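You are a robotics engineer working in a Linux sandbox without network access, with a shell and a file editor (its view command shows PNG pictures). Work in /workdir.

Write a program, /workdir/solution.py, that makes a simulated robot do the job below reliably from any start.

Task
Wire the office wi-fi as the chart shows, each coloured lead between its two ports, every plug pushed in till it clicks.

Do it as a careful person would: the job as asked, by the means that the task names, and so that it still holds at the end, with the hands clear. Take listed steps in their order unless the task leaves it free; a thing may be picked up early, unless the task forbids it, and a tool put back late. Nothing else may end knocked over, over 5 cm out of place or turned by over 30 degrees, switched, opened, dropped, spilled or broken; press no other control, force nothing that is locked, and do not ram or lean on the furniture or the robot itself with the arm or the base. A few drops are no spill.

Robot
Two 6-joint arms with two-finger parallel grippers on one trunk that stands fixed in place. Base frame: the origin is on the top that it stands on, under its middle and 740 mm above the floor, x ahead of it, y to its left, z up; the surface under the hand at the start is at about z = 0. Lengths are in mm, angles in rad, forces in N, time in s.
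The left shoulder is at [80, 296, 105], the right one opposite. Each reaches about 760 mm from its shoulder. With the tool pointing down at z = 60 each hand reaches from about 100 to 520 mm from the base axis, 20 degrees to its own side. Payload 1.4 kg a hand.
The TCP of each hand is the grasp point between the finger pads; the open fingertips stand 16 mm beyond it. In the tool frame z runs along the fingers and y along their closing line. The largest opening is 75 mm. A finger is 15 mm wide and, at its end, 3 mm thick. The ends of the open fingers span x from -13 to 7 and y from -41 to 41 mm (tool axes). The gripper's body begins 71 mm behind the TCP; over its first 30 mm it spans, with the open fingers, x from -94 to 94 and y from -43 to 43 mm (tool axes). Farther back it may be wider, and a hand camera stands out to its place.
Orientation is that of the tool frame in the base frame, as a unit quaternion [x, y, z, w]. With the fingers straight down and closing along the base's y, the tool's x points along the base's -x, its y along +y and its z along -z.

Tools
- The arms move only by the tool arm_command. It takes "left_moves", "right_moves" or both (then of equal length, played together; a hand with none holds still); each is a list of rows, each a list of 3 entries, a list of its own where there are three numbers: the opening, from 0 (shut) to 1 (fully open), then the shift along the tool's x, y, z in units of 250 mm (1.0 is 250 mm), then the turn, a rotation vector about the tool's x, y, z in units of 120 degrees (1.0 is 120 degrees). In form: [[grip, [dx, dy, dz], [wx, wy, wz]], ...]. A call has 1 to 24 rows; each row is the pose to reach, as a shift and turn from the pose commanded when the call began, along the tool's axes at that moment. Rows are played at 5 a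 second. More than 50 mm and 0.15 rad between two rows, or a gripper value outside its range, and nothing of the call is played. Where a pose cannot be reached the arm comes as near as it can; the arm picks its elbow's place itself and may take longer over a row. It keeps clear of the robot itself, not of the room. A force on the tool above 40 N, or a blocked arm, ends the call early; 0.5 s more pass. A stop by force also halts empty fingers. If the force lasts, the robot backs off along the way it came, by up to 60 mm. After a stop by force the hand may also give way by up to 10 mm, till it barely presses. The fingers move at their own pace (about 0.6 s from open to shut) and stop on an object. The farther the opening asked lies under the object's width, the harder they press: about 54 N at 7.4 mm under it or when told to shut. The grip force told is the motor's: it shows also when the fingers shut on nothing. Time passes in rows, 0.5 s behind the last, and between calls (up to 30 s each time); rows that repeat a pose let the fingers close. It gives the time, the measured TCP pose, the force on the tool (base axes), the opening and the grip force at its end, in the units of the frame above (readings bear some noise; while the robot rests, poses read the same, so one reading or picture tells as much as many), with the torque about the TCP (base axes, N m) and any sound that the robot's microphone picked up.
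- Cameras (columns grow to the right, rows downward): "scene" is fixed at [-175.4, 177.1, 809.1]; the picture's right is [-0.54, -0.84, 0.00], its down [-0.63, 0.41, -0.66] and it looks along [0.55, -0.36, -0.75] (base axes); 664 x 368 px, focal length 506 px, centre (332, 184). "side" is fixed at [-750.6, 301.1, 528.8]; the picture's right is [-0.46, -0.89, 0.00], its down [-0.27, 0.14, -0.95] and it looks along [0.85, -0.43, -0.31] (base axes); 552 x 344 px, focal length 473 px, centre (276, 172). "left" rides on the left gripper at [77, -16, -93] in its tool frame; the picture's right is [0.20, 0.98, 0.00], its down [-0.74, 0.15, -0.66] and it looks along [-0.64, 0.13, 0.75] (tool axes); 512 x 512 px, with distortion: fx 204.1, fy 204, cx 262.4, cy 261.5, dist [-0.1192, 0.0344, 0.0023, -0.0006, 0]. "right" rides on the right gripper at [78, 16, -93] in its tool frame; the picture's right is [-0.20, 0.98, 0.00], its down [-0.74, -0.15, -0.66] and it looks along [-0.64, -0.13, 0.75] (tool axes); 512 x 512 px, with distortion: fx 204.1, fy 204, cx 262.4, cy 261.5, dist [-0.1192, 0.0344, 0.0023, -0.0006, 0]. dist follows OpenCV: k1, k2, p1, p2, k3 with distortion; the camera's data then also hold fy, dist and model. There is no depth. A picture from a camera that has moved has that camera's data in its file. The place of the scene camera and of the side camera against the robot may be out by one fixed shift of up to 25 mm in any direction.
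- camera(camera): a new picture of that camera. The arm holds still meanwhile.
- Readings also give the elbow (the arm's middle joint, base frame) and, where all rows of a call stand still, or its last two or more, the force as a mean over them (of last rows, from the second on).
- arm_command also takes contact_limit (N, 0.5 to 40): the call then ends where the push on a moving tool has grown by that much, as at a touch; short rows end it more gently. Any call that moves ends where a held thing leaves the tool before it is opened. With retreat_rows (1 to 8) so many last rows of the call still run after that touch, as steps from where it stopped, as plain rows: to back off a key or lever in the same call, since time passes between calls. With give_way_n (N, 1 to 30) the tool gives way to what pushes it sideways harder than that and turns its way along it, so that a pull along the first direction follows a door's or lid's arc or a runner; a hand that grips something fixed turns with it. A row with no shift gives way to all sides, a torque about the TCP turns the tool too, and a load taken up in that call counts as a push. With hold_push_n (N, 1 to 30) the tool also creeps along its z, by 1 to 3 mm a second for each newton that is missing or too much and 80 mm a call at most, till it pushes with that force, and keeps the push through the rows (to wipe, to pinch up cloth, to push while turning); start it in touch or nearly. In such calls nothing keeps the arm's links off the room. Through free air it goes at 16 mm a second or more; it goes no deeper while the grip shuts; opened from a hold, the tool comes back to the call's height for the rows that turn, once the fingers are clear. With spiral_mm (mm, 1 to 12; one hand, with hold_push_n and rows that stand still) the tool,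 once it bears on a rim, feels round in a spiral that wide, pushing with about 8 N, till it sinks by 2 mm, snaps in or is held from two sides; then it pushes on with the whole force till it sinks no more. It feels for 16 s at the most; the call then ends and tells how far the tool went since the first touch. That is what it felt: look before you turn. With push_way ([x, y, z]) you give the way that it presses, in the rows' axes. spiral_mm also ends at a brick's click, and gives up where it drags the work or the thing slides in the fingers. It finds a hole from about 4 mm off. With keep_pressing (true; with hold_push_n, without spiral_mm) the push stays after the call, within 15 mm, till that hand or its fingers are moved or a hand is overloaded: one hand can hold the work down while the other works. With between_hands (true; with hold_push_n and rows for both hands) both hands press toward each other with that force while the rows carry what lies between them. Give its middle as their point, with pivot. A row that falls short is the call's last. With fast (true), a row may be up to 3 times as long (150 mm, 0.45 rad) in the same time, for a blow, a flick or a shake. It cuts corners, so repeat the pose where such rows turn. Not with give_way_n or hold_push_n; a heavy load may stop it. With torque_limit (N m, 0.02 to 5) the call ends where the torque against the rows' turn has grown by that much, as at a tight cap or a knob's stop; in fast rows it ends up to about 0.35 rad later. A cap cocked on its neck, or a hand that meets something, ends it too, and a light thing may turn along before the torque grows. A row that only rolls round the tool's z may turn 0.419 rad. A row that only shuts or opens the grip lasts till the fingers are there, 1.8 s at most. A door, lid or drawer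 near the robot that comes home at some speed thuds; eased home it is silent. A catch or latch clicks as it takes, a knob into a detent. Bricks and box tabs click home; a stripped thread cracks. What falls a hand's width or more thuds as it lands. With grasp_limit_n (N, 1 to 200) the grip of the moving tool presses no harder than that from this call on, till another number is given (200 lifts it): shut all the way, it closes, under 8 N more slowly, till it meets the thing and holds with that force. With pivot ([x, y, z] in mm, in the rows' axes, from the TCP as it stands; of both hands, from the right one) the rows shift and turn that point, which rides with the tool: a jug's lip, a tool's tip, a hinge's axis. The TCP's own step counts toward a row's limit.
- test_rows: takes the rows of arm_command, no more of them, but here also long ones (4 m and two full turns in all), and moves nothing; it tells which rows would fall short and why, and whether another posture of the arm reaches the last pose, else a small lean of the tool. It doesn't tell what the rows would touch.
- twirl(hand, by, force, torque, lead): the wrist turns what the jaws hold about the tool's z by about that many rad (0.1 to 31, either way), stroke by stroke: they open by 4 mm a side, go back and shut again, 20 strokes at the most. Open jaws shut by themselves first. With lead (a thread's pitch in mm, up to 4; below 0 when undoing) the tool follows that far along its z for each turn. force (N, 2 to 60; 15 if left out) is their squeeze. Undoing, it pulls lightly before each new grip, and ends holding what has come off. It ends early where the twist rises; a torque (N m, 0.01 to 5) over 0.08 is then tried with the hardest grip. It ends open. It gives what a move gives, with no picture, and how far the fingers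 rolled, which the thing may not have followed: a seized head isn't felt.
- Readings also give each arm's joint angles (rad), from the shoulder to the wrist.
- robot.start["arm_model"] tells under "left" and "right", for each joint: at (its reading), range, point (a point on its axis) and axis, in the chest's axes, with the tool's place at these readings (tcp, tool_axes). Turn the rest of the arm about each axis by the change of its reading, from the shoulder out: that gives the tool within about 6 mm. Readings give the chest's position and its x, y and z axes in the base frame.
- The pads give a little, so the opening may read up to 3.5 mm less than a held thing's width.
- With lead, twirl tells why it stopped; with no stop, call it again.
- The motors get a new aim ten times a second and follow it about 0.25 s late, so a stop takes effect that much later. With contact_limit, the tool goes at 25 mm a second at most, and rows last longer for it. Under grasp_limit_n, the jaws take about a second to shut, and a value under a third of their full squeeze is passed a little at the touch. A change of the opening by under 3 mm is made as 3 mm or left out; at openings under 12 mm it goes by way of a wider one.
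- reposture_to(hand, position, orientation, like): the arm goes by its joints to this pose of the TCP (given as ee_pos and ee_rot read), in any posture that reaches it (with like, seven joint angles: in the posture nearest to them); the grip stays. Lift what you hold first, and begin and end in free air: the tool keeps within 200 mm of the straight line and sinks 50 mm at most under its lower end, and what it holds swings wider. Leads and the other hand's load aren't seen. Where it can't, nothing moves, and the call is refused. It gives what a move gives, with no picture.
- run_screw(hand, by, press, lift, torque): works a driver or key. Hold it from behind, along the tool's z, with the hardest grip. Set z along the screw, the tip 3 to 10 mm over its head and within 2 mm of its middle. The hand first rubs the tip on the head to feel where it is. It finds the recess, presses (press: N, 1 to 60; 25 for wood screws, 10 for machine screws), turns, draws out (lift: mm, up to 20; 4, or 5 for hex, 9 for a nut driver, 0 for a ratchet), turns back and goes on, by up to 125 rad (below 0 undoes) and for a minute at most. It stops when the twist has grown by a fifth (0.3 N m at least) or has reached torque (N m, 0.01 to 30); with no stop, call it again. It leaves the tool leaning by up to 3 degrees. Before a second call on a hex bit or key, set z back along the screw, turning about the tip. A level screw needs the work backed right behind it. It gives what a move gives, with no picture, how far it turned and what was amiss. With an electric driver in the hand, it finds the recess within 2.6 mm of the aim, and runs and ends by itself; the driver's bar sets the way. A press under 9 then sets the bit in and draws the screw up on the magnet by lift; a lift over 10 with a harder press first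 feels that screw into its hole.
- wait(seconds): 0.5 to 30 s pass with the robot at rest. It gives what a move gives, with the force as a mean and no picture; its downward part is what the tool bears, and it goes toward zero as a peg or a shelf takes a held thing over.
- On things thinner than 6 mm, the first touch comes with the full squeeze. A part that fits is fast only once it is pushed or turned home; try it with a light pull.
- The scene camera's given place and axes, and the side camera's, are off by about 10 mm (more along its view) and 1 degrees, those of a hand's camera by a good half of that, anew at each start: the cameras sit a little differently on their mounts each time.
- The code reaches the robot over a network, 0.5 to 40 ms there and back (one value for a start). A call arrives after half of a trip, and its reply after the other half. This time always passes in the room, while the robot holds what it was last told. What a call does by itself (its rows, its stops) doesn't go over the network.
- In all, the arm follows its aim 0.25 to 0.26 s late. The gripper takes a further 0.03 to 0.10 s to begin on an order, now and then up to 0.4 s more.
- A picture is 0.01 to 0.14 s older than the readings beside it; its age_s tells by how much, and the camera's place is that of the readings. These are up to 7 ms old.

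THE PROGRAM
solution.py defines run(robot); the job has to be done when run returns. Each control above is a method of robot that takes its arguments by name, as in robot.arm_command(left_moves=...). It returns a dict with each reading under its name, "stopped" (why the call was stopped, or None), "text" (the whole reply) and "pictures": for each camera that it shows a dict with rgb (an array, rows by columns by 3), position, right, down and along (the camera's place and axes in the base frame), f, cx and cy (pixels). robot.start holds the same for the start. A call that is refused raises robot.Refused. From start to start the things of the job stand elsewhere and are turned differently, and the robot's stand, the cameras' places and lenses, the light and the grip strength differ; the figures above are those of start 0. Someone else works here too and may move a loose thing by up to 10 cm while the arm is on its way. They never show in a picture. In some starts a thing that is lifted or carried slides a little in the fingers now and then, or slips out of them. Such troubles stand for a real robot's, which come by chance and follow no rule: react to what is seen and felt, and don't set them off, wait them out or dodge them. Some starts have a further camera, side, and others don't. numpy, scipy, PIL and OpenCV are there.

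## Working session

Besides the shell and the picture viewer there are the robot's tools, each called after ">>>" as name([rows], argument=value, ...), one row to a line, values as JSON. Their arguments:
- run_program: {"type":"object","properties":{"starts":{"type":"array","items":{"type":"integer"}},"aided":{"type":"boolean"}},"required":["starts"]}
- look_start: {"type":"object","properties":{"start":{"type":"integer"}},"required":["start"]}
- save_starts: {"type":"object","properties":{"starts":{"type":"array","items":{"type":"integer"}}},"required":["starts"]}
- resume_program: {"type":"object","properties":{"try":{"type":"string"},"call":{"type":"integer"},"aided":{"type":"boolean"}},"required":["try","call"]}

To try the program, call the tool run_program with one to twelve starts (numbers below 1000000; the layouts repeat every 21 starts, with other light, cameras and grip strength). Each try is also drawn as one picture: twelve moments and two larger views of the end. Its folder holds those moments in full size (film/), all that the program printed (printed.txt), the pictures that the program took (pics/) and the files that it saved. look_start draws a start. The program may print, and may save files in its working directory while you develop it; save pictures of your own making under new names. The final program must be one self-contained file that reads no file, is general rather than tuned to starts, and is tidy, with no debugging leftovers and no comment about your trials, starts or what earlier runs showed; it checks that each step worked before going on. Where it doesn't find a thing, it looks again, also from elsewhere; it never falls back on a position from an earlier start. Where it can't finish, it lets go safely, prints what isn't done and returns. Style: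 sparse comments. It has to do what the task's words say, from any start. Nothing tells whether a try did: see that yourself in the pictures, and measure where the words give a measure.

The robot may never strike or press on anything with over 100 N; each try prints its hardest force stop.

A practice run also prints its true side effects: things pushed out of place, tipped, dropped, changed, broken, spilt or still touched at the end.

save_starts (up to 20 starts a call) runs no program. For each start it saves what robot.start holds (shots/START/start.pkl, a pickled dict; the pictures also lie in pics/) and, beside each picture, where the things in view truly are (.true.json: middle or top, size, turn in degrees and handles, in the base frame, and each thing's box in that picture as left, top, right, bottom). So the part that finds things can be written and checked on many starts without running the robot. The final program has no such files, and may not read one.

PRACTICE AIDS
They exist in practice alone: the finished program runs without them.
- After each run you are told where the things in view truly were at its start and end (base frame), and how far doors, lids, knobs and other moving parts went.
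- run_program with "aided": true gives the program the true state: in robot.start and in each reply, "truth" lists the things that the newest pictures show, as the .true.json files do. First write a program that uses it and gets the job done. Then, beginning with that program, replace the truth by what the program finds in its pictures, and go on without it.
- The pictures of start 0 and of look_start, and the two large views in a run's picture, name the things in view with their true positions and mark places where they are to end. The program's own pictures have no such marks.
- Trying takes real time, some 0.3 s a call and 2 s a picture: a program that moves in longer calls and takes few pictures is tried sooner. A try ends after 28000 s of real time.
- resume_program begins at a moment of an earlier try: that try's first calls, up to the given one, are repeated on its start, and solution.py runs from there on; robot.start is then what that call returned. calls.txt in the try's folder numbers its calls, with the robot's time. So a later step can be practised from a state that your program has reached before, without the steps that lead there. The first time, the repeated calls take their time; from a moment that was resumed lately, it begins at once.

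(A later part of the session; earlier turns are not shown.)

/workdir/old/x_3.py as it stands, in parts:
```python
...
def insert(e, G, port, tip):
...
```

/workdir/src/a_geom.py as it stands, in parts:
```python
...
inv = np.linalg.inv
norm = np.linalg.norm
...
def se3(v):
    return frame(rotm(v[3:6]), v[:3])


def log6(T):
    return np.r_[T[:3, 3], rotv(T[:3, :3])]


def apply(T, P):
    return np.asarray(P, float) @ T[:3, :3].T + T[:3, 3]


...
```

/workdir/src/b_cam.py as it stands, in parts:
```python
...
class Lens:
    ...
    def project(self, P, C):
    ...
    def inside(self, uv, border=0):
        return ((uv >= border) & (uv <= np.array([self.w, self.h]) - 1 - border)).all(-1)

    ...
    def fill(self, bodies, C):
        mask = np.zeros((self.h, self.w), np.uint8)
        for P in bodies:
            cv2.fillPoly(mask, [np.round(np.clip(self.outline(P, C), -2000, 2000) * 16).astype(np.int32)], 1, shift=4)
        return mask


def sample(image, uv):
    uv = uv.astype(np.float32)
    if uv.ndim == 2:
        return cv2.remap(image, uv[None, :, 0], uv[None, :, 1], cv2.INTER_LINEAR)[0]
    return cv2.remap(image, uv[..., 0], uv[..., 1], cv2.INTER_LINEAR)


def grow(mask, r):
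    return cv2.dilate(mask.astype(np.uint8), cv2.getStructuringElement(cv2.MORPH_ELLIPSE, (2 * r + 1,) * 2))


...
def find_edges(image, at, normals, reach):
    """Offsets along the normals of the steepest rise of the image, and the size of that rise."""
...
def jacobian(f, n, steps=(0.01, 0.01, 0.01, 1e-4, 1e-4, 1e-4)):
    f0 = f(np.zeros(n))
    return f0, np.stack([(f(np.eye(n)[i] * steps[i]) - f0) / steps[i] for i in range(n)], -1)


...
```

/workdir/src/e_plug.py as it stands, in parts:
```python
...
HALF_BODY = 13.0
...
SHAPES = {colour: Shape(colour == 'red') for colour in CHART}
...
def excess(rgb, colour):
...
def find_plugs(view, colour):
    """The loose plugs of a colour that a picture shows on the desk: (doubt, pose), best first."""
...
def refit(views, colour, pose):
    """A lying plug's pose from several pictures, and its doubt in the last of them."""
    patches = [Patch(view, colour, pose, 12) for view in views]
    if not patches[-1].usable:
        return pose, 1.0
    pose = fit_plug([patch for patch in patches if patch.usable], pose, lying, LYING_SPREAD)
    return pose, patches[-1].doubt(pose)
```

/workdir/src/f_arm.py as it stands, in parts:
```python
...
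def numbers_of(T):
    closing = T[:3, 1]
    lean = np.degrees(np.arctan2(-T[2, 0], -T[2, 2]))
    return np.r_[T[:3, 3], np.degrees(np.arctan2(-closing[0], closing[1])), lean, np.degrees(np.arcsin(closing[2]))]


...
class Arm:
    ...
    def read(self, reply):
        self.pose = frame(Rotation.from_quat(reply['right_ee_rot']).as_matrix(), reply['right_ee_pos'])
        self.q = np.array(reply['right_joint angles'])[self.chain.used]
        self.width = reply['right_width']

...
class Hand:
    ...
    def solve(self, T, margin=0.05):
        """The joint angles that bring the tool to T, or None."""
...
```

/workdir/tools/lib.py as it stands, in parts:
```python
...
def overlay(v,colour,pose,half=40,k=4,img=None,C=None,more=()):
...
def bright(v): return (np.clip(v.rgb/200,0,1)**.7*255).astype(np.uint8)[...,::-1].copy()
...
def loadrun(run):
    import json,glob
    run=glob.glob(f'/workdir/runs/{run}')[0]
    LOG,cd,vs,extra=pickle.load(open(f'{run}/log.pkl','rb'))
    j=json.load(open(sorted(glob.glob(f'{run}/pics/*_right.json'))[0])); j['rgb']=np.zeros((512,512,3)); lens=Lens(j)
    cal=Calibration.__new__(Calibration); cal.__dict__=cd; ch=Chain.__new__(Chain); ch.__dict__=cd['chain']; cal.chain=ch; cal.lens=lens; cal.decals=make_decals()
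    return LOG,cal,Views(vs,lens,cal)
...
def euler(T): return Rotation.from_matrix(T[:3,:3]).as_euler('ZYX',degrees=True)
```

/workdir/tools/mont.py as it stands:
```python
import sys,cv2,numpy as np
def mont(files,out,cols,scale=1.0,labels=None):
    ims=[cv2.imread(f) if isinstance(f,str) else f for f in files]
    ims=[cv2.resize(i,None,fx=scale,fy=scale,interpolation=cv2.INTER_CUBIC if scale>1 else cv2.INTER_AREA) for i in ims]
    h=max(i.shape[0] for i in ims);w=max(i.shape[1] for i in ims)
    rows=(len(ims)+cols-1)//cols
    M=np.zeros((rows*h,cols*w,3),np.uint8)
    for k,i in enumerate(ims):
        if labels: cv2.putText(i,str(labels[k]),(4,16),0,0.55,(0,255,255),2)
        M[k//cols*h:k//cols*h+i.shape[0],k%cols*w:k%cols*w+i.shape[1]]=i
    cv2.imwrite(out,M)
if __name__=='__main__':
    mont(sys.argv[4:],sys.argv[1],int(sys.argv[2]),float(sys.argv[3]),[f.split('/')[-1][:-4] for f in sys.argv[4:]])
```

View /workdir/view/m0.png

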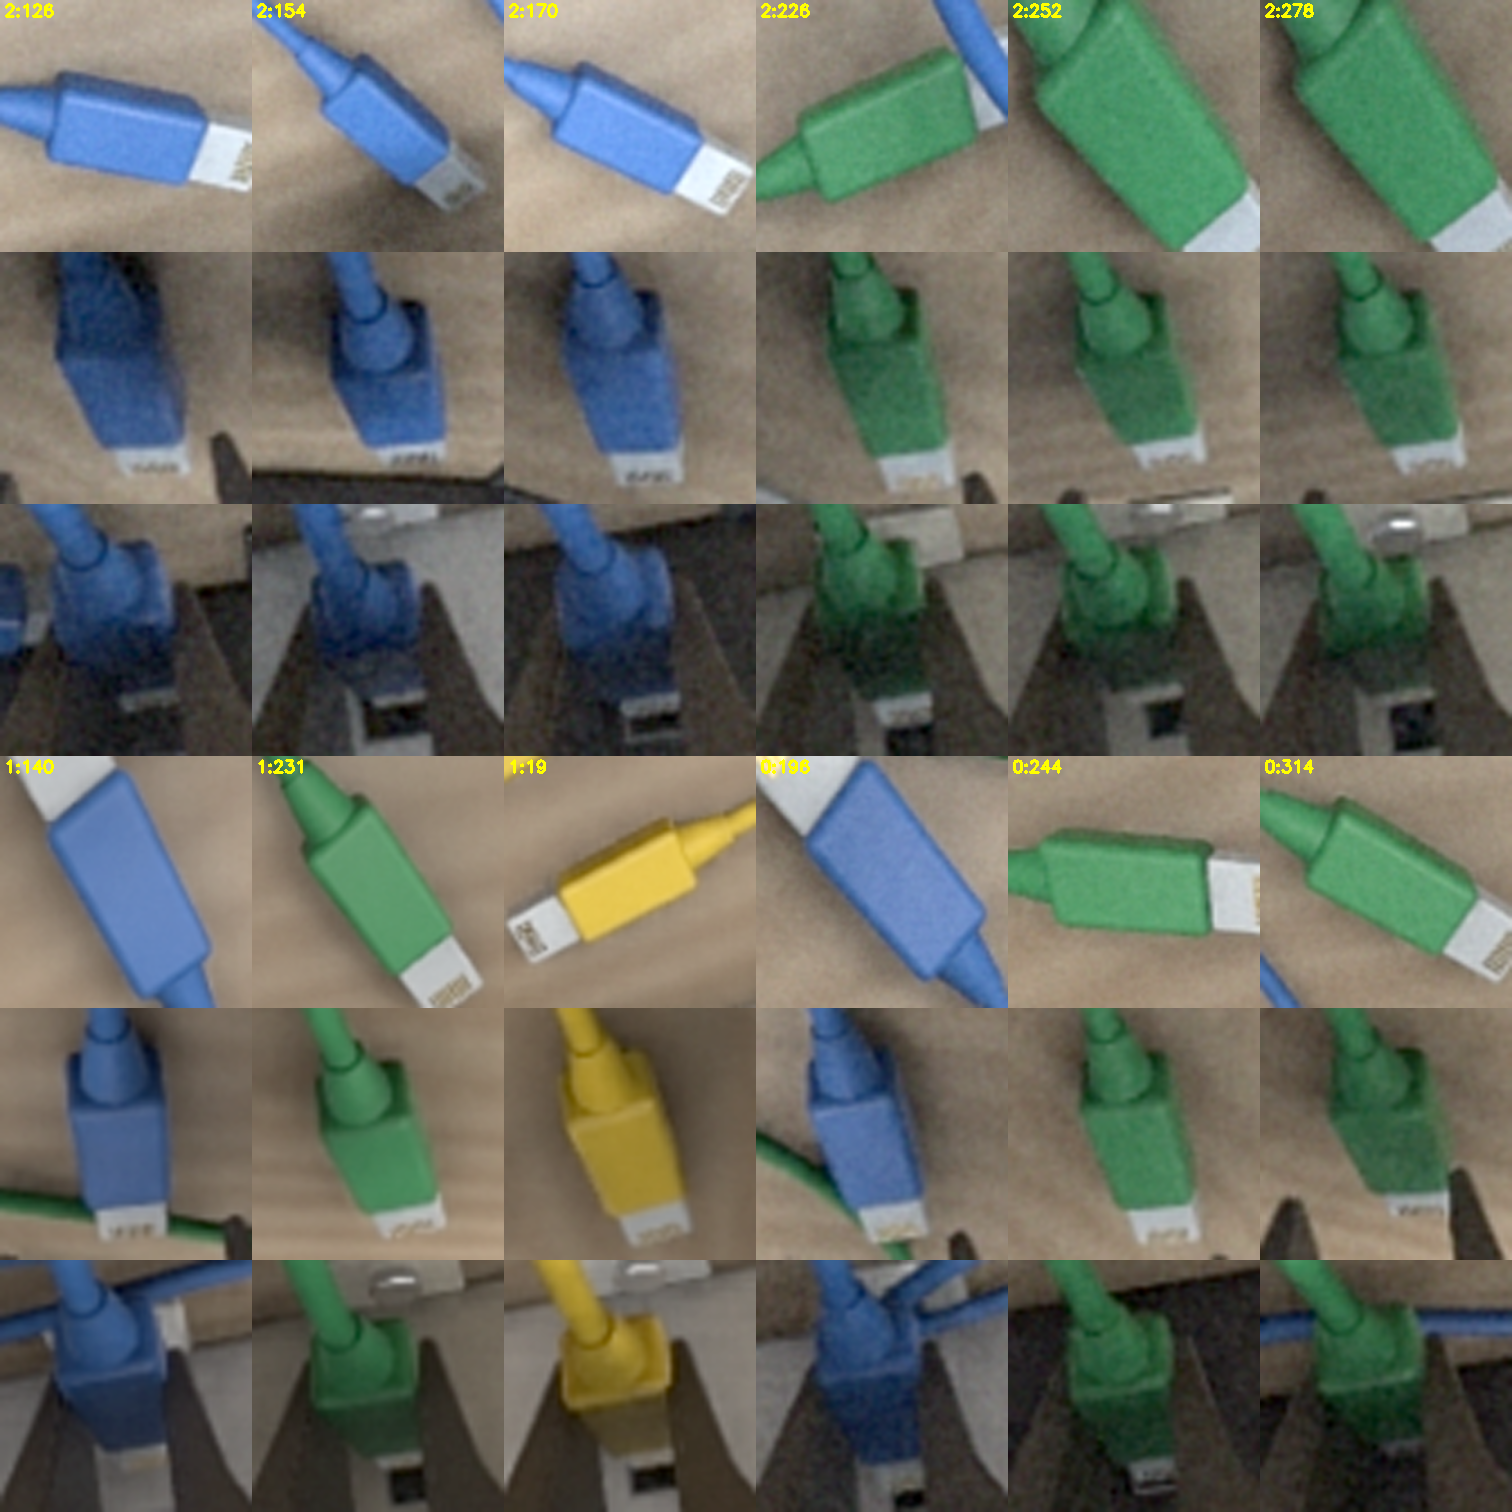

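```bash
cd /workdir/tools; cat >> lib.py <<'E'
def true_plug(v,colour,P):
    """nearest true plug: desk centre, yaw, tilt, raw"""
    best=None
    for t in v.truth or []:
        if t['name']==colour+' plug':
            c=apply(v.base,t['centre']); d=norm(c[:2]-P[:2,3])
            if best is None or d<best[0]: best=(d,c,t)
    return best
E
python - <<'E'
from lib import *
for run in ('010_start0','010_start1','010_start2'):
    LOG,cal,V=loadrun(run); last=None
    for i in range(5,len(V)):
        d=V.vs[i]
        if d['held'] and d['held'][1] is not last and abs(numbers_of(d['held'][1])[3])<10 and numbers_of(d['held'][1])[4]>20:
            last=d['held'][1]; out=[]
            for j in range(i-1,min(i+3,len(V))):
                v=V[j]; colour,G=d['held']; P=(v.tool if j>=i else d['tool'])@inv(G); b=true_plug(v,colour,P)
                if j>=i and not v.held: break
                if b and b[0]<30: out.append(f"est{euler(P)[1]:5.1f} true {b[2].get('tilt')} z{b[2]['centre'][2]-P[2,3]:5.1f}")
                else: out.append('-')
            print(run[-1],d['call'],colour[:3],' | '.join(out))
E
```

```text
0 19 yel est  3.0 true 88 z -0.3 | est  3.0 true 88 z -0.3 | est  0.2 true 91 z  0.7 | est -0.4 true 91 z  0.6
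0 35 yel est  5.4 true 85 z -0.5 | est  5.4 true 86 z -0.5 | est  0.5 true 91 z -0.3 | est -0.1 true 91 z  0.1
0 98 red est  0.1 true 90 z -0.3 | est  0.1 true 91 z  0.7 | est  0.4 true 90 z -0.1 | est -0.5 true 90 z -0.1
0 196 blu est  6.6 true 90 z -0.3 | est  6.6 true 90 z -0.3 | est  0.2 true 96 z  0.5 | est -0.1 true 97 z  0.4
0 228 gre est  0.0 true 90 z -0.1 | est  0.0 true 90 z -0.1 | est  0.1 true 90 z -0.6 | est -0.9 true 91 z  0.1
0 244 gre est  4.7 true 90 z  0.4 | est  4.7 true 90 z  0.4 | est  0.2 true 94 z  0.9 | est -0.2 true 95 z  0.4
0 314 gre est  0.0 true 90 z -0.5 | est  0.0 true 90 z -0.5 | est  1.9 true 88 z -1.4 | est -0.3 true 90 z -1.6
1 19 yel est -0.0 true 90 z  0.1 | est -0.0 true 90 z  0.1 | est -0.1 true 90 z  0.3 | est -0.3 true 90 z  0.3
1 36 yel est  0.0 true 90 z -0.4 | est  0.0 true 90 z -0.4 | est  0.4 true 89 z -1.0 | est -0.2 true 90 z -0.7
1 53 red est  0.0 true 90 z -0.1 | est  0.0 true 91 z  0.9 | est  0.4 true 90 z -0.2 | est -1.0 true 92 z  0.4
1 69 red est  3.6 true 90 z  0.6 | est  3.6 true 90 z  0.6 | est -0.1 true 94 z  0.4 | est -0.0 true 94 z  0.4
1 140 blu est  3.3 true 90 z -0.1 | est  3.3 true 90 z -0.1 | est  1.7 true 92 z -0.4
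1 231 gre est  0.0 true 90 z  0.7 | est  0.0 true 90 z  0.7 | est  0.5 true 89 z  0.9 | est -0.1 true 90 z  0.9
2 19 yel est -0.0 true 90 z  0.4 | est -0.0 true 90 z  0.4 | est  0.2 true 90 z  0.7 | est -0.3 true 91 z  0.5
2 36 yel est  0.1 true 90 z  0.1 | est  0.1 true 90 z  0.1 | est  0.6 true 89 z  0.2 | est -0.5 true 90 z -0.1
2 53 red est -0.1 true 90 z -0.5 | est -0.1 true 91 z  0.5 | est  1.3 true 89 z -0.3 | est -0.9 true 91 z  0.6
2 84 red est -0.1 true 90 z  0.3 | est -0.1 true 92 z  1.3 | est -0.0 true 91 z  0.7 | est -0.4 true 92 z  0.1
2 126 blu est -0.1 true 90 z -0.8 | est -0.1 true 91 z -0.8 | est  1.3 true 89 z -0.7
2 154 blu est -0.0 true 90 z  0.4 | est -0.0 true 90 z  0.4 | est  0.3 true 90 z  0.6 | est -0.8 true 91 z  0.5
2 170 blu est -0.1 true 90 z  0.1 | est -0.1 true 90 z  0.1 | est -0.1 true 90 z  0.5 | est -0.7 true 91 z  0.4
2 226 gre est  4.4 true 90 z -0.7 | est  4.4 true 90 z -0.7 | est  0.6 true 94 z -0.6
2 252 gre est -3.2 true 90 z -0.5 | est -3.2 true 90 z -0.5 | est -0.5 true 88 z -1.1
2 278 gre est -4.3 true 90 z -0.0 | est -4.3 true 90 z -0.0 | est -0.3 true 86 z -0.5 | est -0.0 true 86 z -0.6
2 308 gre est -3.2 true 90 z -0.1 | est -3.2 true 89 z -0.1 | est -0.1 true 86 z -0.7
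```

```bash
cd /workdir/tools; cat > edge_try.py <<'E'
def rim(points, eye, spacing=1.6):
    """Points along the outline of a convex body as seen from the eye, and the outline's direction there."""
    middle = points.mean(0)
    ahead = (middle - eye) / norm(middle - eye)
    right = np.cross(ahead, np.eye(3)[np.abs(ahead).argmin()])
    axes = np.array([right, np.cross(ahead, right), ahead])
    c = (points - eye) @ axes.T
    corners = points[cv2.convexHull((c[:, :2] / c[:, 2:]).astype(np.float32), returnPoints=False)[:, 0]]
    at, along = [np.zeros((0, 3))], [np.zeros((0, 3))]
    for a, b in zip(corners, np.roll(corners, -1, 0)):
        n = int(norm(b - a) / spacing)
        if n > 2:
            at.append(a + (b - a) * np.linspace(0, 1, n + 1)[1:-1, None])
            along.append(np.tile((b - a) / norm(b - a), (n - 1, 1)))
    return np.vstack(at), np.vstack(along)

def plug_edges(view, C, colour, pose, covered, reach):
    lens, shape, eye = view.lens, SHAPES[colour], (inv(pose) @ C)[:3, 3]
    image = cv2.GaussianBlur(excess(view.rgb, colour), (0, 0), 0.7)
    out = []
    for part, others in ((shape.body, [shape.boot, shape.cord] + [shape.nose] * int(eye[0] > HALF_BODY)), (shape.boot, [shape.body])):
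        points, along = rim(part, eye)
        at = lens.project(apply(pose, points), C)
        d = lens.project(apply(pose, points + 0.1 * along), C) - at
        normals = np.c_[-d[:, 1], d[:, 0]] / norm(d, axis=1)[:, None]
        normals *= np.sign(((lens.project(apply(pose, part.mean(0)), C) - at) * normals).sum(1))[:, None]
        blind = covered | lens.fill([apply(pose, p) for p in others], C)
        ok = lens.inside(at, 6) & (sample(blind, at - 2 * normals) == 0) & (sample(blind, at) == 0)
        out.append((points[ok], at[ok], normals[ok]))
    points, at, normals = (np.vstack(a) for a in zip(*out))
    if not len(points): return points, at, normals, np.zeros(0)
    offset, rise = find_edges(image, at, normals, reach)
    inner, outer = (sample(image, at + (offset[:, None] + side * 2.5) * normals) for side in (1, -1))
    weight = np.clip(rise / 12, 0, 1) ** 2 * (outer < 0.4 * inner) * (np.abs(offset) < reach - 0.3)
    return points, at + offset[:, None] * normals, normals, weight

def trace_plug(views, colour, pose, expected, spread, VS=0.7, FAT=0.3):
    n = 7 + 2 * len(views)
    prior = np.r_[spread, FAT, [VS] * (n - 7)] ** -2.0
    extra = np.zeros(n - 6)
    for reach in (3, 2, 2):
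        edges = [plug_edges(view, view.C, colour, pose, grow(view.hidden, 1), reach) for view in views]
        for _ in range(3):
            H, g = np.diag(prior), prior * np.r_[log6(inv(expected(pose)) @ pose), extra]
            R=[]
            for k, (view, (points, at, normals, weight)) in enumerate(zip(views, edges)):
                r, Jp = jacobian(lambda v: ((view.lens.project(apply(pose @ se3(v), points), view.C) - at) * normals).sum(1), 6)
                J = np.zeros((len(r), n))
                J[:, :6], J[:, 6], J[:, 7 + 2 * k:9 + 2 * k] = Jp, 1, normals
                r = r + J[:, 6:] @ extra
                w = weight / (0.35 ** 2 + r * r) / 2
                H, g = H + J.T @ (J * w[:, None]), g + J.T @ (w * r); R.append(r[weight>.3])
            step = -np.linalg.solve(H, g)
            pose, extra = pose @ se3(step[:6]), extra + step[6:]
    return pose, np.sqrt(np.diag(inv(H))), extra, [np.median(np.abs(r)) for r in R], edges
E
cat > t6.py <<'E'
from lib import *
exec(open('edge_try.py').read())
import glob
runs=sys.argv[1:] or ('010_start0','010_start1','010_start2'); E=[]; ims=[]
for run in runs:
    LOG,cal,V=loadrun(run); last=None
    for i in range(5,len(V)):
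        d=V.vs[i]
        if d['held'] and d['held'][1] is not last and d['tool'][2,3]<26:
            last=d['held'][1]; colour,G=d['held']; P=d['tool']@inv(G); a,b=V[i-2],V[i-1]; t=true_plug(b,colour,P)
            if not t or t[0]>12: continue
            F=find_plugs(a,colour)
            if not F: continue
            P0=min((f[1] for f in F),key=lambda p:norm(p[:2,3]-P[:2,3])); P1,doubt=refit([a,b],colour,P0)
            sp=np.array([30,30,3,.1,.3,1.]); P2,sd,ex,med,ed=trace_plug([a,b],colour,P1,lying,sp)
            tp=90-t[2]['tilt']; E.append((euler(P1)[1]-tp,euler(P2)[1]-tp,P1[2,3]-t[2]['centre'][2],P2[2,3]-t[2]['centre'][2],euler(P2)[2],ex[0]))
            print(run[-2:],d['call'],colour[:3],'turn',round(numbers_of(G)[3]),'true',tp,t[2]['centre'][2],'old',np.r_[euler(P1)[1],P1[2,3]].round(1),'new',np.r_[euler(P2)[1:],P2[2,3]].round(1),'sd',round(sd[4]*57,1),'fat',ex[0].round(2),np.round(med,2))
            if abs(E[-1][1])>2 and len(ims)<16:
                for v,e in zip((a,b),ed):
                    im=overlay(v,colour,P2,35,5); o=np.round(v.lens.project(P2[:3,3],v.C))-35
                    for p,w in zip(e[1],e[3]): cv2.circle(im,tuple(np.int32((p-o+.5)*5)),2,(0,255,255) if w>.3 else (0,0,0),-1)
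                    ims.append(im)
E=np.array(E); print(E.mean(0),E.std(0),np.median(np.abs(E),0))
if ims: mont(ims,'../view/m0.png',4,1)
E
python t6.py
```

```text
t0 19 yel turn 0 true 2 6.0 old [2.4 6.9] new [ 2.5 -1.   7.1] sd 1.0 fat 0.41 [0.3  0.14]
t0 35 yel turn 0 true 5 7.0 old [5.2 7. ] new [4.7 8.4 6.8] sd 1.0 fat 0.31 [0.24 0.34]
t0 83 red turn 0 true 2 7.0 old [6.6 9.4] new [ 7.1 11.   7.8] sd 1.8 fat 0.4 [0.2  0.31]
t0 98 red turn 0 true 0 6.0 old [1.3 5.6] new [-0.3  1.5  5.7] sd 1.3 fat 0.54 [0.29 0.25]
t0 153 blu turn 180 true 0 6.0 old [3.5 5.7] new [3.9 5.7 5.8] sd 2.5 fat -0.19 [0.11 0.22]
t0 184 blu turn 0 true 0 6.0 old [4.4 3.1] new [4.  3.4 5.6] sd 1.8 fat -0.06 [0.13 0.17]
t0 196 blu turn 0 true 0 6.0 old [5.9 6.1] new [ 0.6 -1.6  6.3] sd 1.3 fat -0.1 [0.13 0.25]
t0 228 gre turn 0 true 0 6.0 old [-0.3  5.7] new [ 2.2 -9.   5.8] sd 1.6 fat -0.16 [0.22 0.22]
t0 244 gre turn 0 true 0 6.0 old [5.  6.1] new [ 0.8 -6.8  5.8] sd 1.5 fat -0.14 [0.25 0.25]
t0 299 gre turn 0 true 0 6.0 old [8.8 7.1] new [ 1.2 -6.   5.1] sd 2.2 fat -0.29 [0.1  0.27]
t0 314 gre turn 0 true 0 6.0 old [1.3 5.1] new [ 0.7 -7.7  5.3] sd 1.3 fat -0.15 [0.17 0.24]
t1 19 yel turn 0 true 0 6.0 old [2.2 5.9] new [ 1.8 -3.9  5.9] sd 1.0 fat 0.21 [0.19 0.17]
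t1 36 yel turn 0 true 0 6.0 old [1.2 5.6] new [ 0.5 -3.1  5.8] sd 0.9 fat 0.28 [0.48 0.26]
t1 53 red turn 0 true 0 6.0 old [0.4 5.4] new [-1.6  0.6  5.2] sd 1.1 fat 0.64 [0.56 0.23]
t1 69 red turn 0 true 0 6.0 old [3.8 5.6] new [ 2.7 -2.4  5.6] sd 1.1 fat 0.24 [0.28 0.18]
t1 140 blu turn 0 true 0 6.0 old [3.8 6.2] new [-0.5 -0.3  6.3] sd 1.2 fat -0.16 [0.14 0.18]
t1 215 gre turn 180 true 0 6.0 old [-3.9  9.7] new [2.  6.7 7.2] sd 0.9 fat -0.17 [0.2  0.19]
t1 231 gre turn 0 true 0 6.0 old [-0.2  6.1] new [-1.2 -2.1  5.9] sd 1.3 fat 0.04 [0.11 0.19]
t2 70 red turn 0 true 0 6.0 old [5.1 5.8] new [6.6 6.3 5.3] sd 1.6 fat 0.25 [0.33 0.19]
t2 84 red turn 0 true 0 6.0 old [0.1 5.1] new [0.9 3.1 5.7] sd 1.6 fat 0.29 [0.31 0.21]
t2 154 blu turn 0 true 0 6.0 old [0.9 6.1] new [-0.4 -1.7  6.2] sd 1.2 fat 0.02 [0.18 0.18]
t2 187 gre turn 180 true 0 6.0 old [0.9 9.3] new [ 2.9 -3.   8.1] sd 1.4 fat -0.07 [0.24 0.21]
t2 202 gre turn 180 true 0 6.0 old [6.8 6.6] new [ 4.6 -5.2  8.6] sd 1.4 fat 0.09 [0.38 0.16]
t2 213 gre turn 180 true 0 6.0 old [-13.4   6.3] new [-2.2 -1.   7. ] sd 2.3 fat 0.11 [0.16 0.24]
t2 226 gre turn 0 true 0 6.0 old [5.9 7. ] new [ 1.5 -7.3  6.6] sd 1.7 fat -0.32 [0.15 0.21]
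t2 278 gre turn 0 true 0 6.0 old [-2.8  6.2] new [-0.4 -3.3  6. ] sd 1.5 fat -0.1 [0.28 0.18]
[ 1.77  1.38  0.26  0.17 -0.72  0.07] [4.21 2.12 1.31 0.84 5.13 0.26] [3.14 1.37 0.39 0.34 3.34 0.18]
```

View /workdir/view/m0.png

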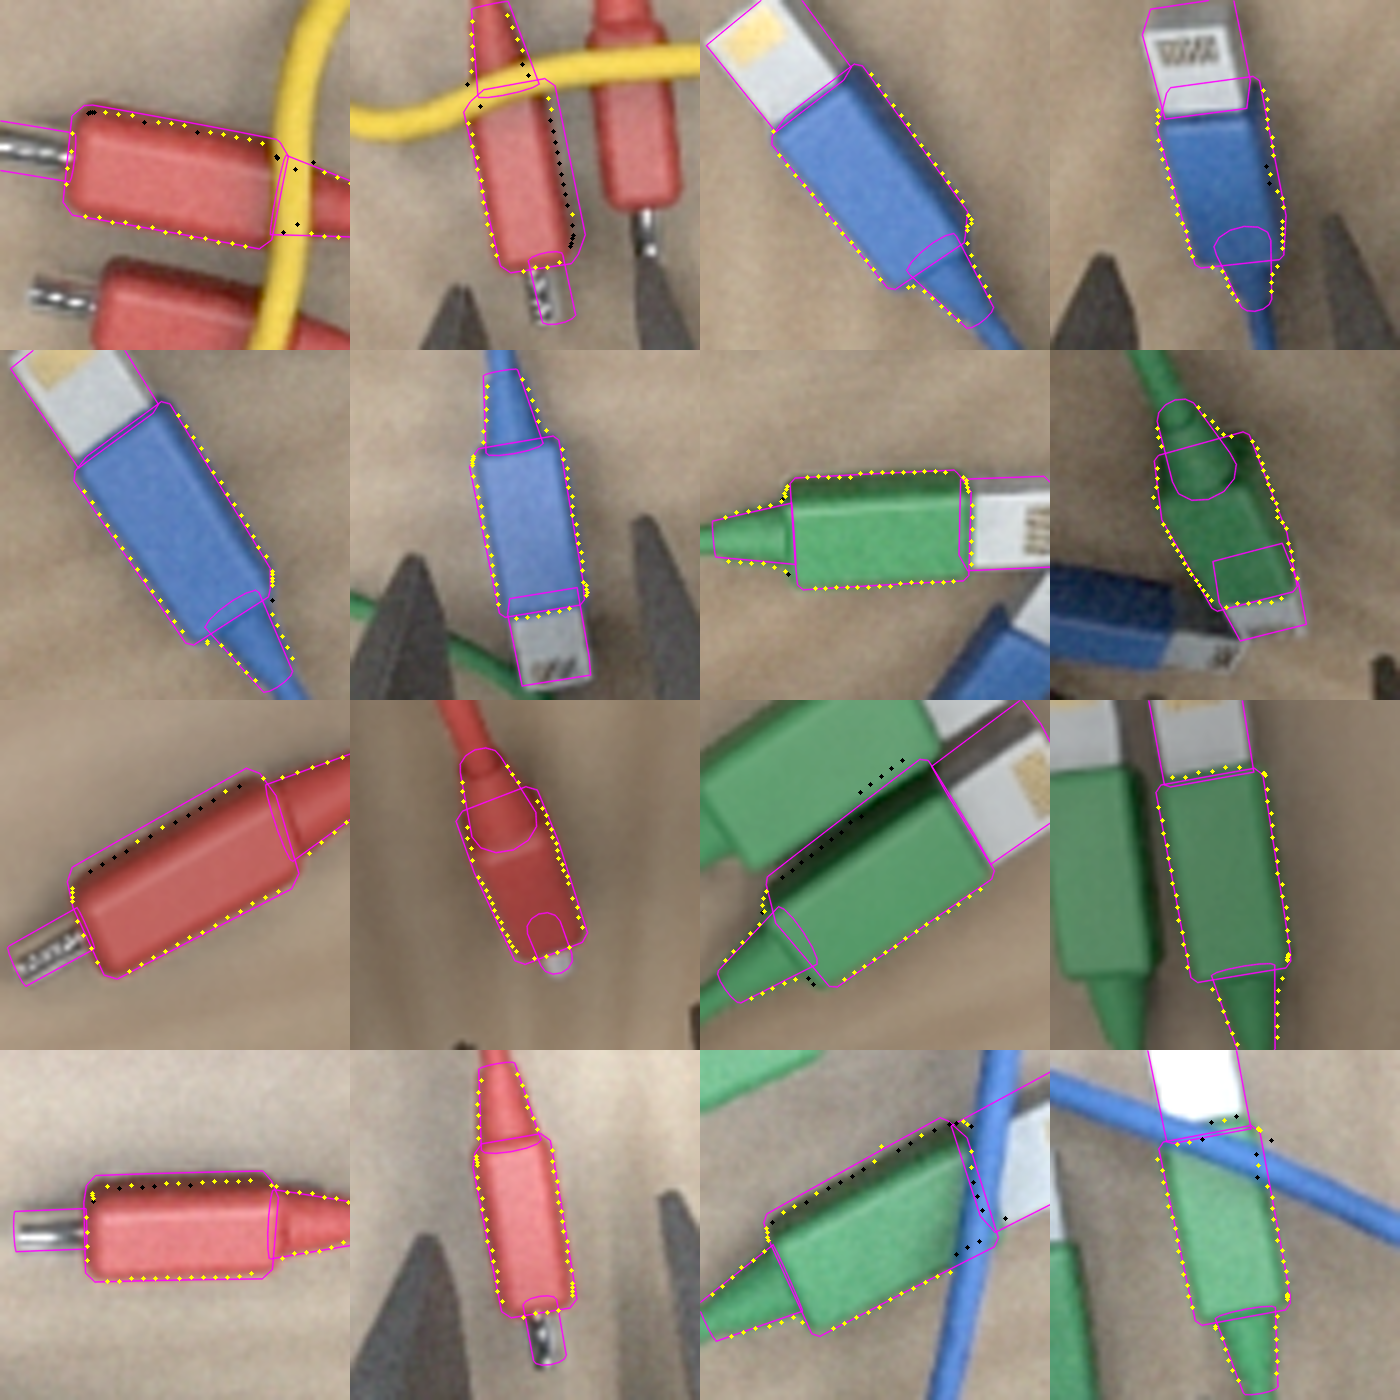

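```bash
cd /workdir; cat > tools/lay.py <<'E'
import re,sys,glob,numpy as np
for pat in sys.argv[1:]:
  for f in sorted(glob.glob(f'/workdir/runs/{pat}/notes.txt')):
    L=open(f).read().split('\n'); num=lambda s:[float(x) for x in re.findall(r'-?\d+\.?\d*',s)]; src=None
    for i,l in enumerate(L):
        if ' refit ' in l: src=num(l)[1:7]
        if ' gripped ' in l: g=num(l)[1:]
        if '  spot ' in l:
            s=num(l)[1:]; nx=next((m for m in L[i:] if ' found ' in m),None)
            if not nx or 'SETBACK' in L[i-1]: continue
            fs=np.array(num(nx)[3:]).reshape(-1,5)
            if not len(fs): continue
            b=fs[np.linalg.norm(fs[:,1:3]-s[:2],axis=1).argmin()]; w=lambda a:(a+180)%360-180
            print(f.split('/')[-2][-8:],int(num(l)[0]),nx.split()[2][:3],f'from {src[0]:.0f},{src[1]:.0f},{src[3]:.0f} grip x{g[0]:.0f} t{g[3]:.0f} to {s[0]:.0f},{s[1]:.0f},{s[2]:.0f} sw{s[3]:.0f} turned {w(s[2]-src[3]):.0f} -> moved {b[1]-s[0]:.0f},{b[2]-s[1]:.0f} back {w(b[4]-s[2]):.0f}')
E
python tools/lay.py '010_*'; python - <<'E'
import sys; sys.path.insert(0,'/workdir/tools')
from lib import *
LOG,cal,V=loadrun('010_start2'); ix=[i for i,d in enumerate(V.vs) if d['call'] in (117,145,162,178,193,206,217,49,76)]
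ix=[next(i for i,d in enumerate(V.vs) if d['call']>=c) for c in (62,76,93,116,162,178,192,206,217)]
mont([bright(V[i])[:330] for i in ix],'/workdir/view/m0.png',3,1,[V.vs[i]['call'] for i in ix])
E
```

```text
0_start0 83 red from -78,-179,-27 grip x24 t0 to -33,-179,19 sw-48 turned 46 -> moved -4,-1 back -9
0_start0 153 blu from 108,-81,-133 grip x1 t-180 to 198,-96,-21 sw-60 turned 112 -> moved -118,80 back -139
0_start0 170 blu from 78,-15,-160 grip x27 t179 to 123,-105,-26 sw-72 turned 134 -> moved 49,-25 back -48
0_start0 184 blu from 173,-130,-75 grip x4 t-0 to 203,-115,-12 sw-48 turned 63 -> moved -22,-29 back -50
0_start0 299 gre from 75,-150,158 grip x0 t0 to 105,-120,94 sw48 turned -64 -> moved -0,4 back 46
0_start1 125 blu from 80,-24,-170 grip x12 t180 to 185,-114,-34 sw-72 turned 136 -> moved -11,-29 back -42
0_start1 215 gre from 100,-251,-162 grip x-38 t-180 to 160,-176,79 sw48 turned -119 -> moved -27,-4 back 42
0_start2 70 red from -41,-220,5 grip x3 t-0 to -41,-190,22 sw-48 turned 17 -> moved -1,1 back -9
0_start2 111 blu from 59,-55,-175 grip x4 t-180 to 74,-70,118 sw60 turned -67 -> moved -15,8 back 37
0_start2 187 gre from 159,-145,-175 grip x-21 t180 to 204,-85,100 sw60 turned -85 -> moved -18,-2 back 52
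0_start2 202 gre from 186,-86,151 grip x-23 t-180 to 231,-71,99 sw60 turned -52 -> moved -42,-25 back 67
0_start2 213 gre from 186,-95,165 grip x-17 t-180 to 231,-65,99 sw60 turned -66 -> moved -19,1 back 40
```

View /workdir/view/m0.png

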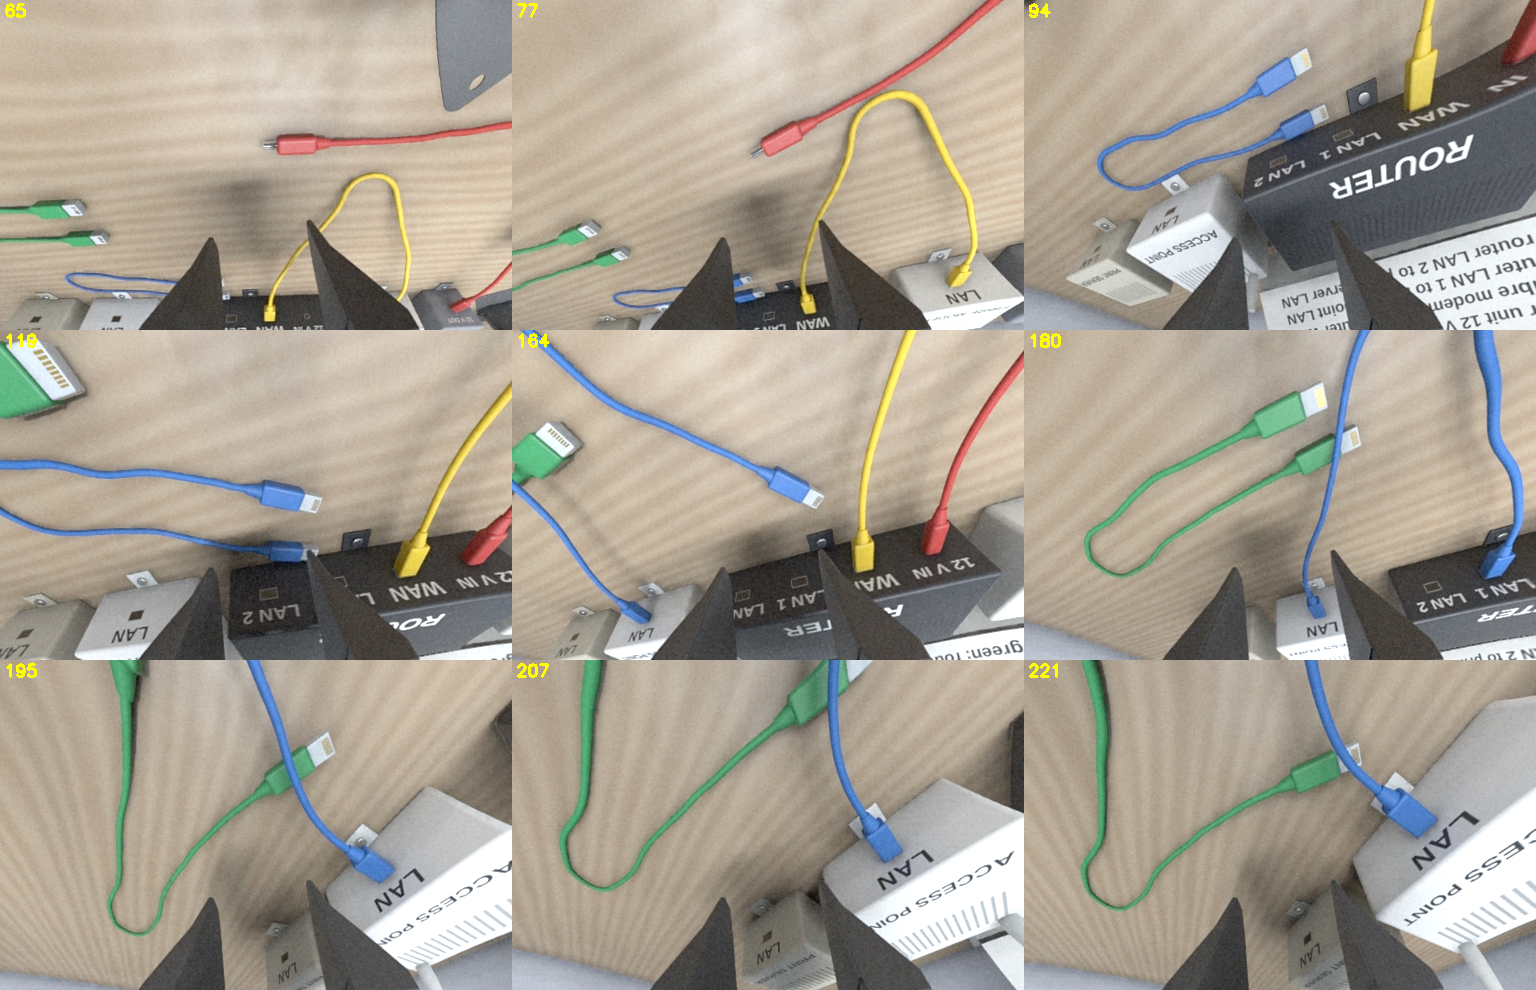

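```bash
cd /workdir; cat > tools/ins.py <<'E'
import re,sys,glob,numpy as np
num=lambda s:[float(x) for x in re.findall(r'-?\d+\.?\d*',s)]
for pat in sys.argv[1:]:
  for f in sorted(glob.glob(f'/workdir/runs/{pat}/notes.txt')):
    out=''
    for l in open(f):
        if ' tip ' in l: t=num(l)[1:4]; out+=f' ({t[0]:.1f},{t[1]:.1f},{t[2]:.1f})' if t[1]>-3 else f' s{t[2]:.0f}'
        if 'captured' in l: out+=' |'+l.split()[2][:3]+l.split()[3][:2]+l.split()[-3]
        if 'SEATED' in l or 'SETBACK' in l:
            if out: print(f.split('/')[-2][-3:],int(num(l)[0]),out[:170],'OK' if 'SEATED' in l else 'FAIL')
            out=''
E
python tools/ins.py '010_*'
```

```text
rt0 24  s-3 (0.6,6.4,0.4) |yelfiLAN (0.5,10.6,-0.9) OK
rt0 40  s-3 (-1.3,4.5,0.8) |yelroWAN (-0.3,10.1,-0.3) OK
rt0 106  s-5 (4.3,2.7,-2.3) s-1 (1.4,2.9,-0.4) |redpoOUT (1.9,10.6,0.6) OK
rt0 213  s-3 (0.5,2.6,1.7) s-1 (-0.3,2.8,2.4) s1 (-1.5,2.9,2.8) |bluacLAN (-0.6,2.2,-0.1) (-0.9,3.9,0.5) s-6 (-1.5,8.0,-1.7) s-9 (-4.0,4.4,-2.5) (0.1,2.1,-2.5) FAIL
rt0 233  s-1 (-2.5,6.8,0.8) |greprLAN (-1.9,14.3,0.6) OK
rt0 262  s-2 (-0.8,1.6,0.9) s-0 (-0.1,1.4,1.1) s0 (-0.2,0.9,2.5) s-1 (-0.5,4.1,-1.4) |grero2 (-1.5,7.0,-1.7) (-1.5,8.6,-0.7) (-0.8,7.2,-1.8) (-1.8,9.8,-0.4) (-1.7,1.9,-2.2) (-1.7 FAIL
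rt0 321  s-20 (-0.1,1.7,0.3) s0 (-1.1,5.3,2.0) |grero2 (-0.2,12.8,1.7) OK
rt1 24  s-3 (1.5,6.7,0.9) |yelfiLAN (0.8,11.1,-0.6) OK
rt1 41  s-3 (-0.9,6.9,1.6) |yelroWAN (0.3,11.0,0.7) OK
rt1 58  s-3 (2.2,4.8,-0.2) |redpoOUT (1.9,10.4,-0.2) OK
rt1 76  s-2 (1.5,1.2,0.8) s-2 (0.4,3.8,-0.6) |redroIN (1.2,7.8,-1.5) OK
rt1 152  s-16 (-1.6,6.6,-0.2) |bluacLAN (-2.3,9.9,-0.7) (-2.9,11.5,0.1) (-2.6,10.9,-0.8) (-2.7,12.3,0.2) (-1.2,9.6,-0.6) (-3.1,13.5,1.4) (0.1,7.7,1.1) FAIL
rt1 238  s-5 (-1.9,6.3,0.3) |greprLAN (-1.6,11.8,-0.2) (-3.1,14.5,0.5) (-2.1,14.2,-0.7) OK
rt2 24  s-3 (1.4,6.2,0.6) |yelfiLAN (1.2,10.8,-0.5) OK
rt2 41  s-3 (-0.3,5.4,1.1) |yelroWAN (1.4,11.6,-0.2) OK
rt2 60  s-6 (4.2,2.9,-2.3) |redpoOUT (2.2,1.3,-2.3) (3.7,8.6,-0.9) (1.4,10.8,0.1) OK
rt2 89  s-1 (1.4,4.3,-0.1) |redroIN (1.6,8.6,-0.9) OK
rt2 139  s-14 (1.8,2.6,0.8) s-1 (0.7,2.9,1.9) |bluro1 s-7 (4.2,4.5,-1.6) s-10 (6.9,4.6,-1.5) s-12 (9.8,4.7,-1.0) (2.1,1.0,2.0) FAIL
rt2 159  s-4 (-1.8,5.9,0.6) |bluacLAN (-2.5,14.4,0.1) OK
rt2 175  s-1 (-0.5,5.9,0.5) |bluro1 (0.6,12.0,-0.5) OK
rt2 237  s-8 (1.0,3.4,0.7) |greprLAN (1.9,2.2,0.6) (1.0,4.2,0.3) (1.6,2.3,-2.0) (1.1,4.4,-1.1) s-7 (-5.6,5.0,-2.0) (0.7,1.7,-0.9) FAIL
rt2 263  s-3 (-0.0,3.8,0.8) |greprLAN (0.6,2.6,-1.3) (-0.4,4.9,-0.6) (2.3,2.5,-4.2) (1.5,4.7,-3.4) (-4.7,-2.3,-7.0) (-4.9,5.5,-3.3) (0.6,0.1,-3.1) FAIL
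rt2 294  s-5 (0.7,2.2,1.6) s1 (-1.2,2.4,-1.1) s-2 (-1.7,5.2,3.4) |greprLAN (-1.2,5.7,2.6) (-1.9,8.3,3.2) (-1.3,7.9,2.0) (-2.2,10.0,2.4) (-1.2,7.7,1.9) (-2.8,11.5,2.0) (0.3,4.5,1. FAIL
rt2 319  s-3 (-2.5,7.0,2.6) |greprLAN (-1.9,13.2,2.2) (-2.8,16.1,3.4) (-1.5,14.9,2.0) (-2.5,16.7,2.1) (-1.0,13.2,1.5) (-3.0,17.6,2.9) (0.0,11.1,2.2) FAIL
```

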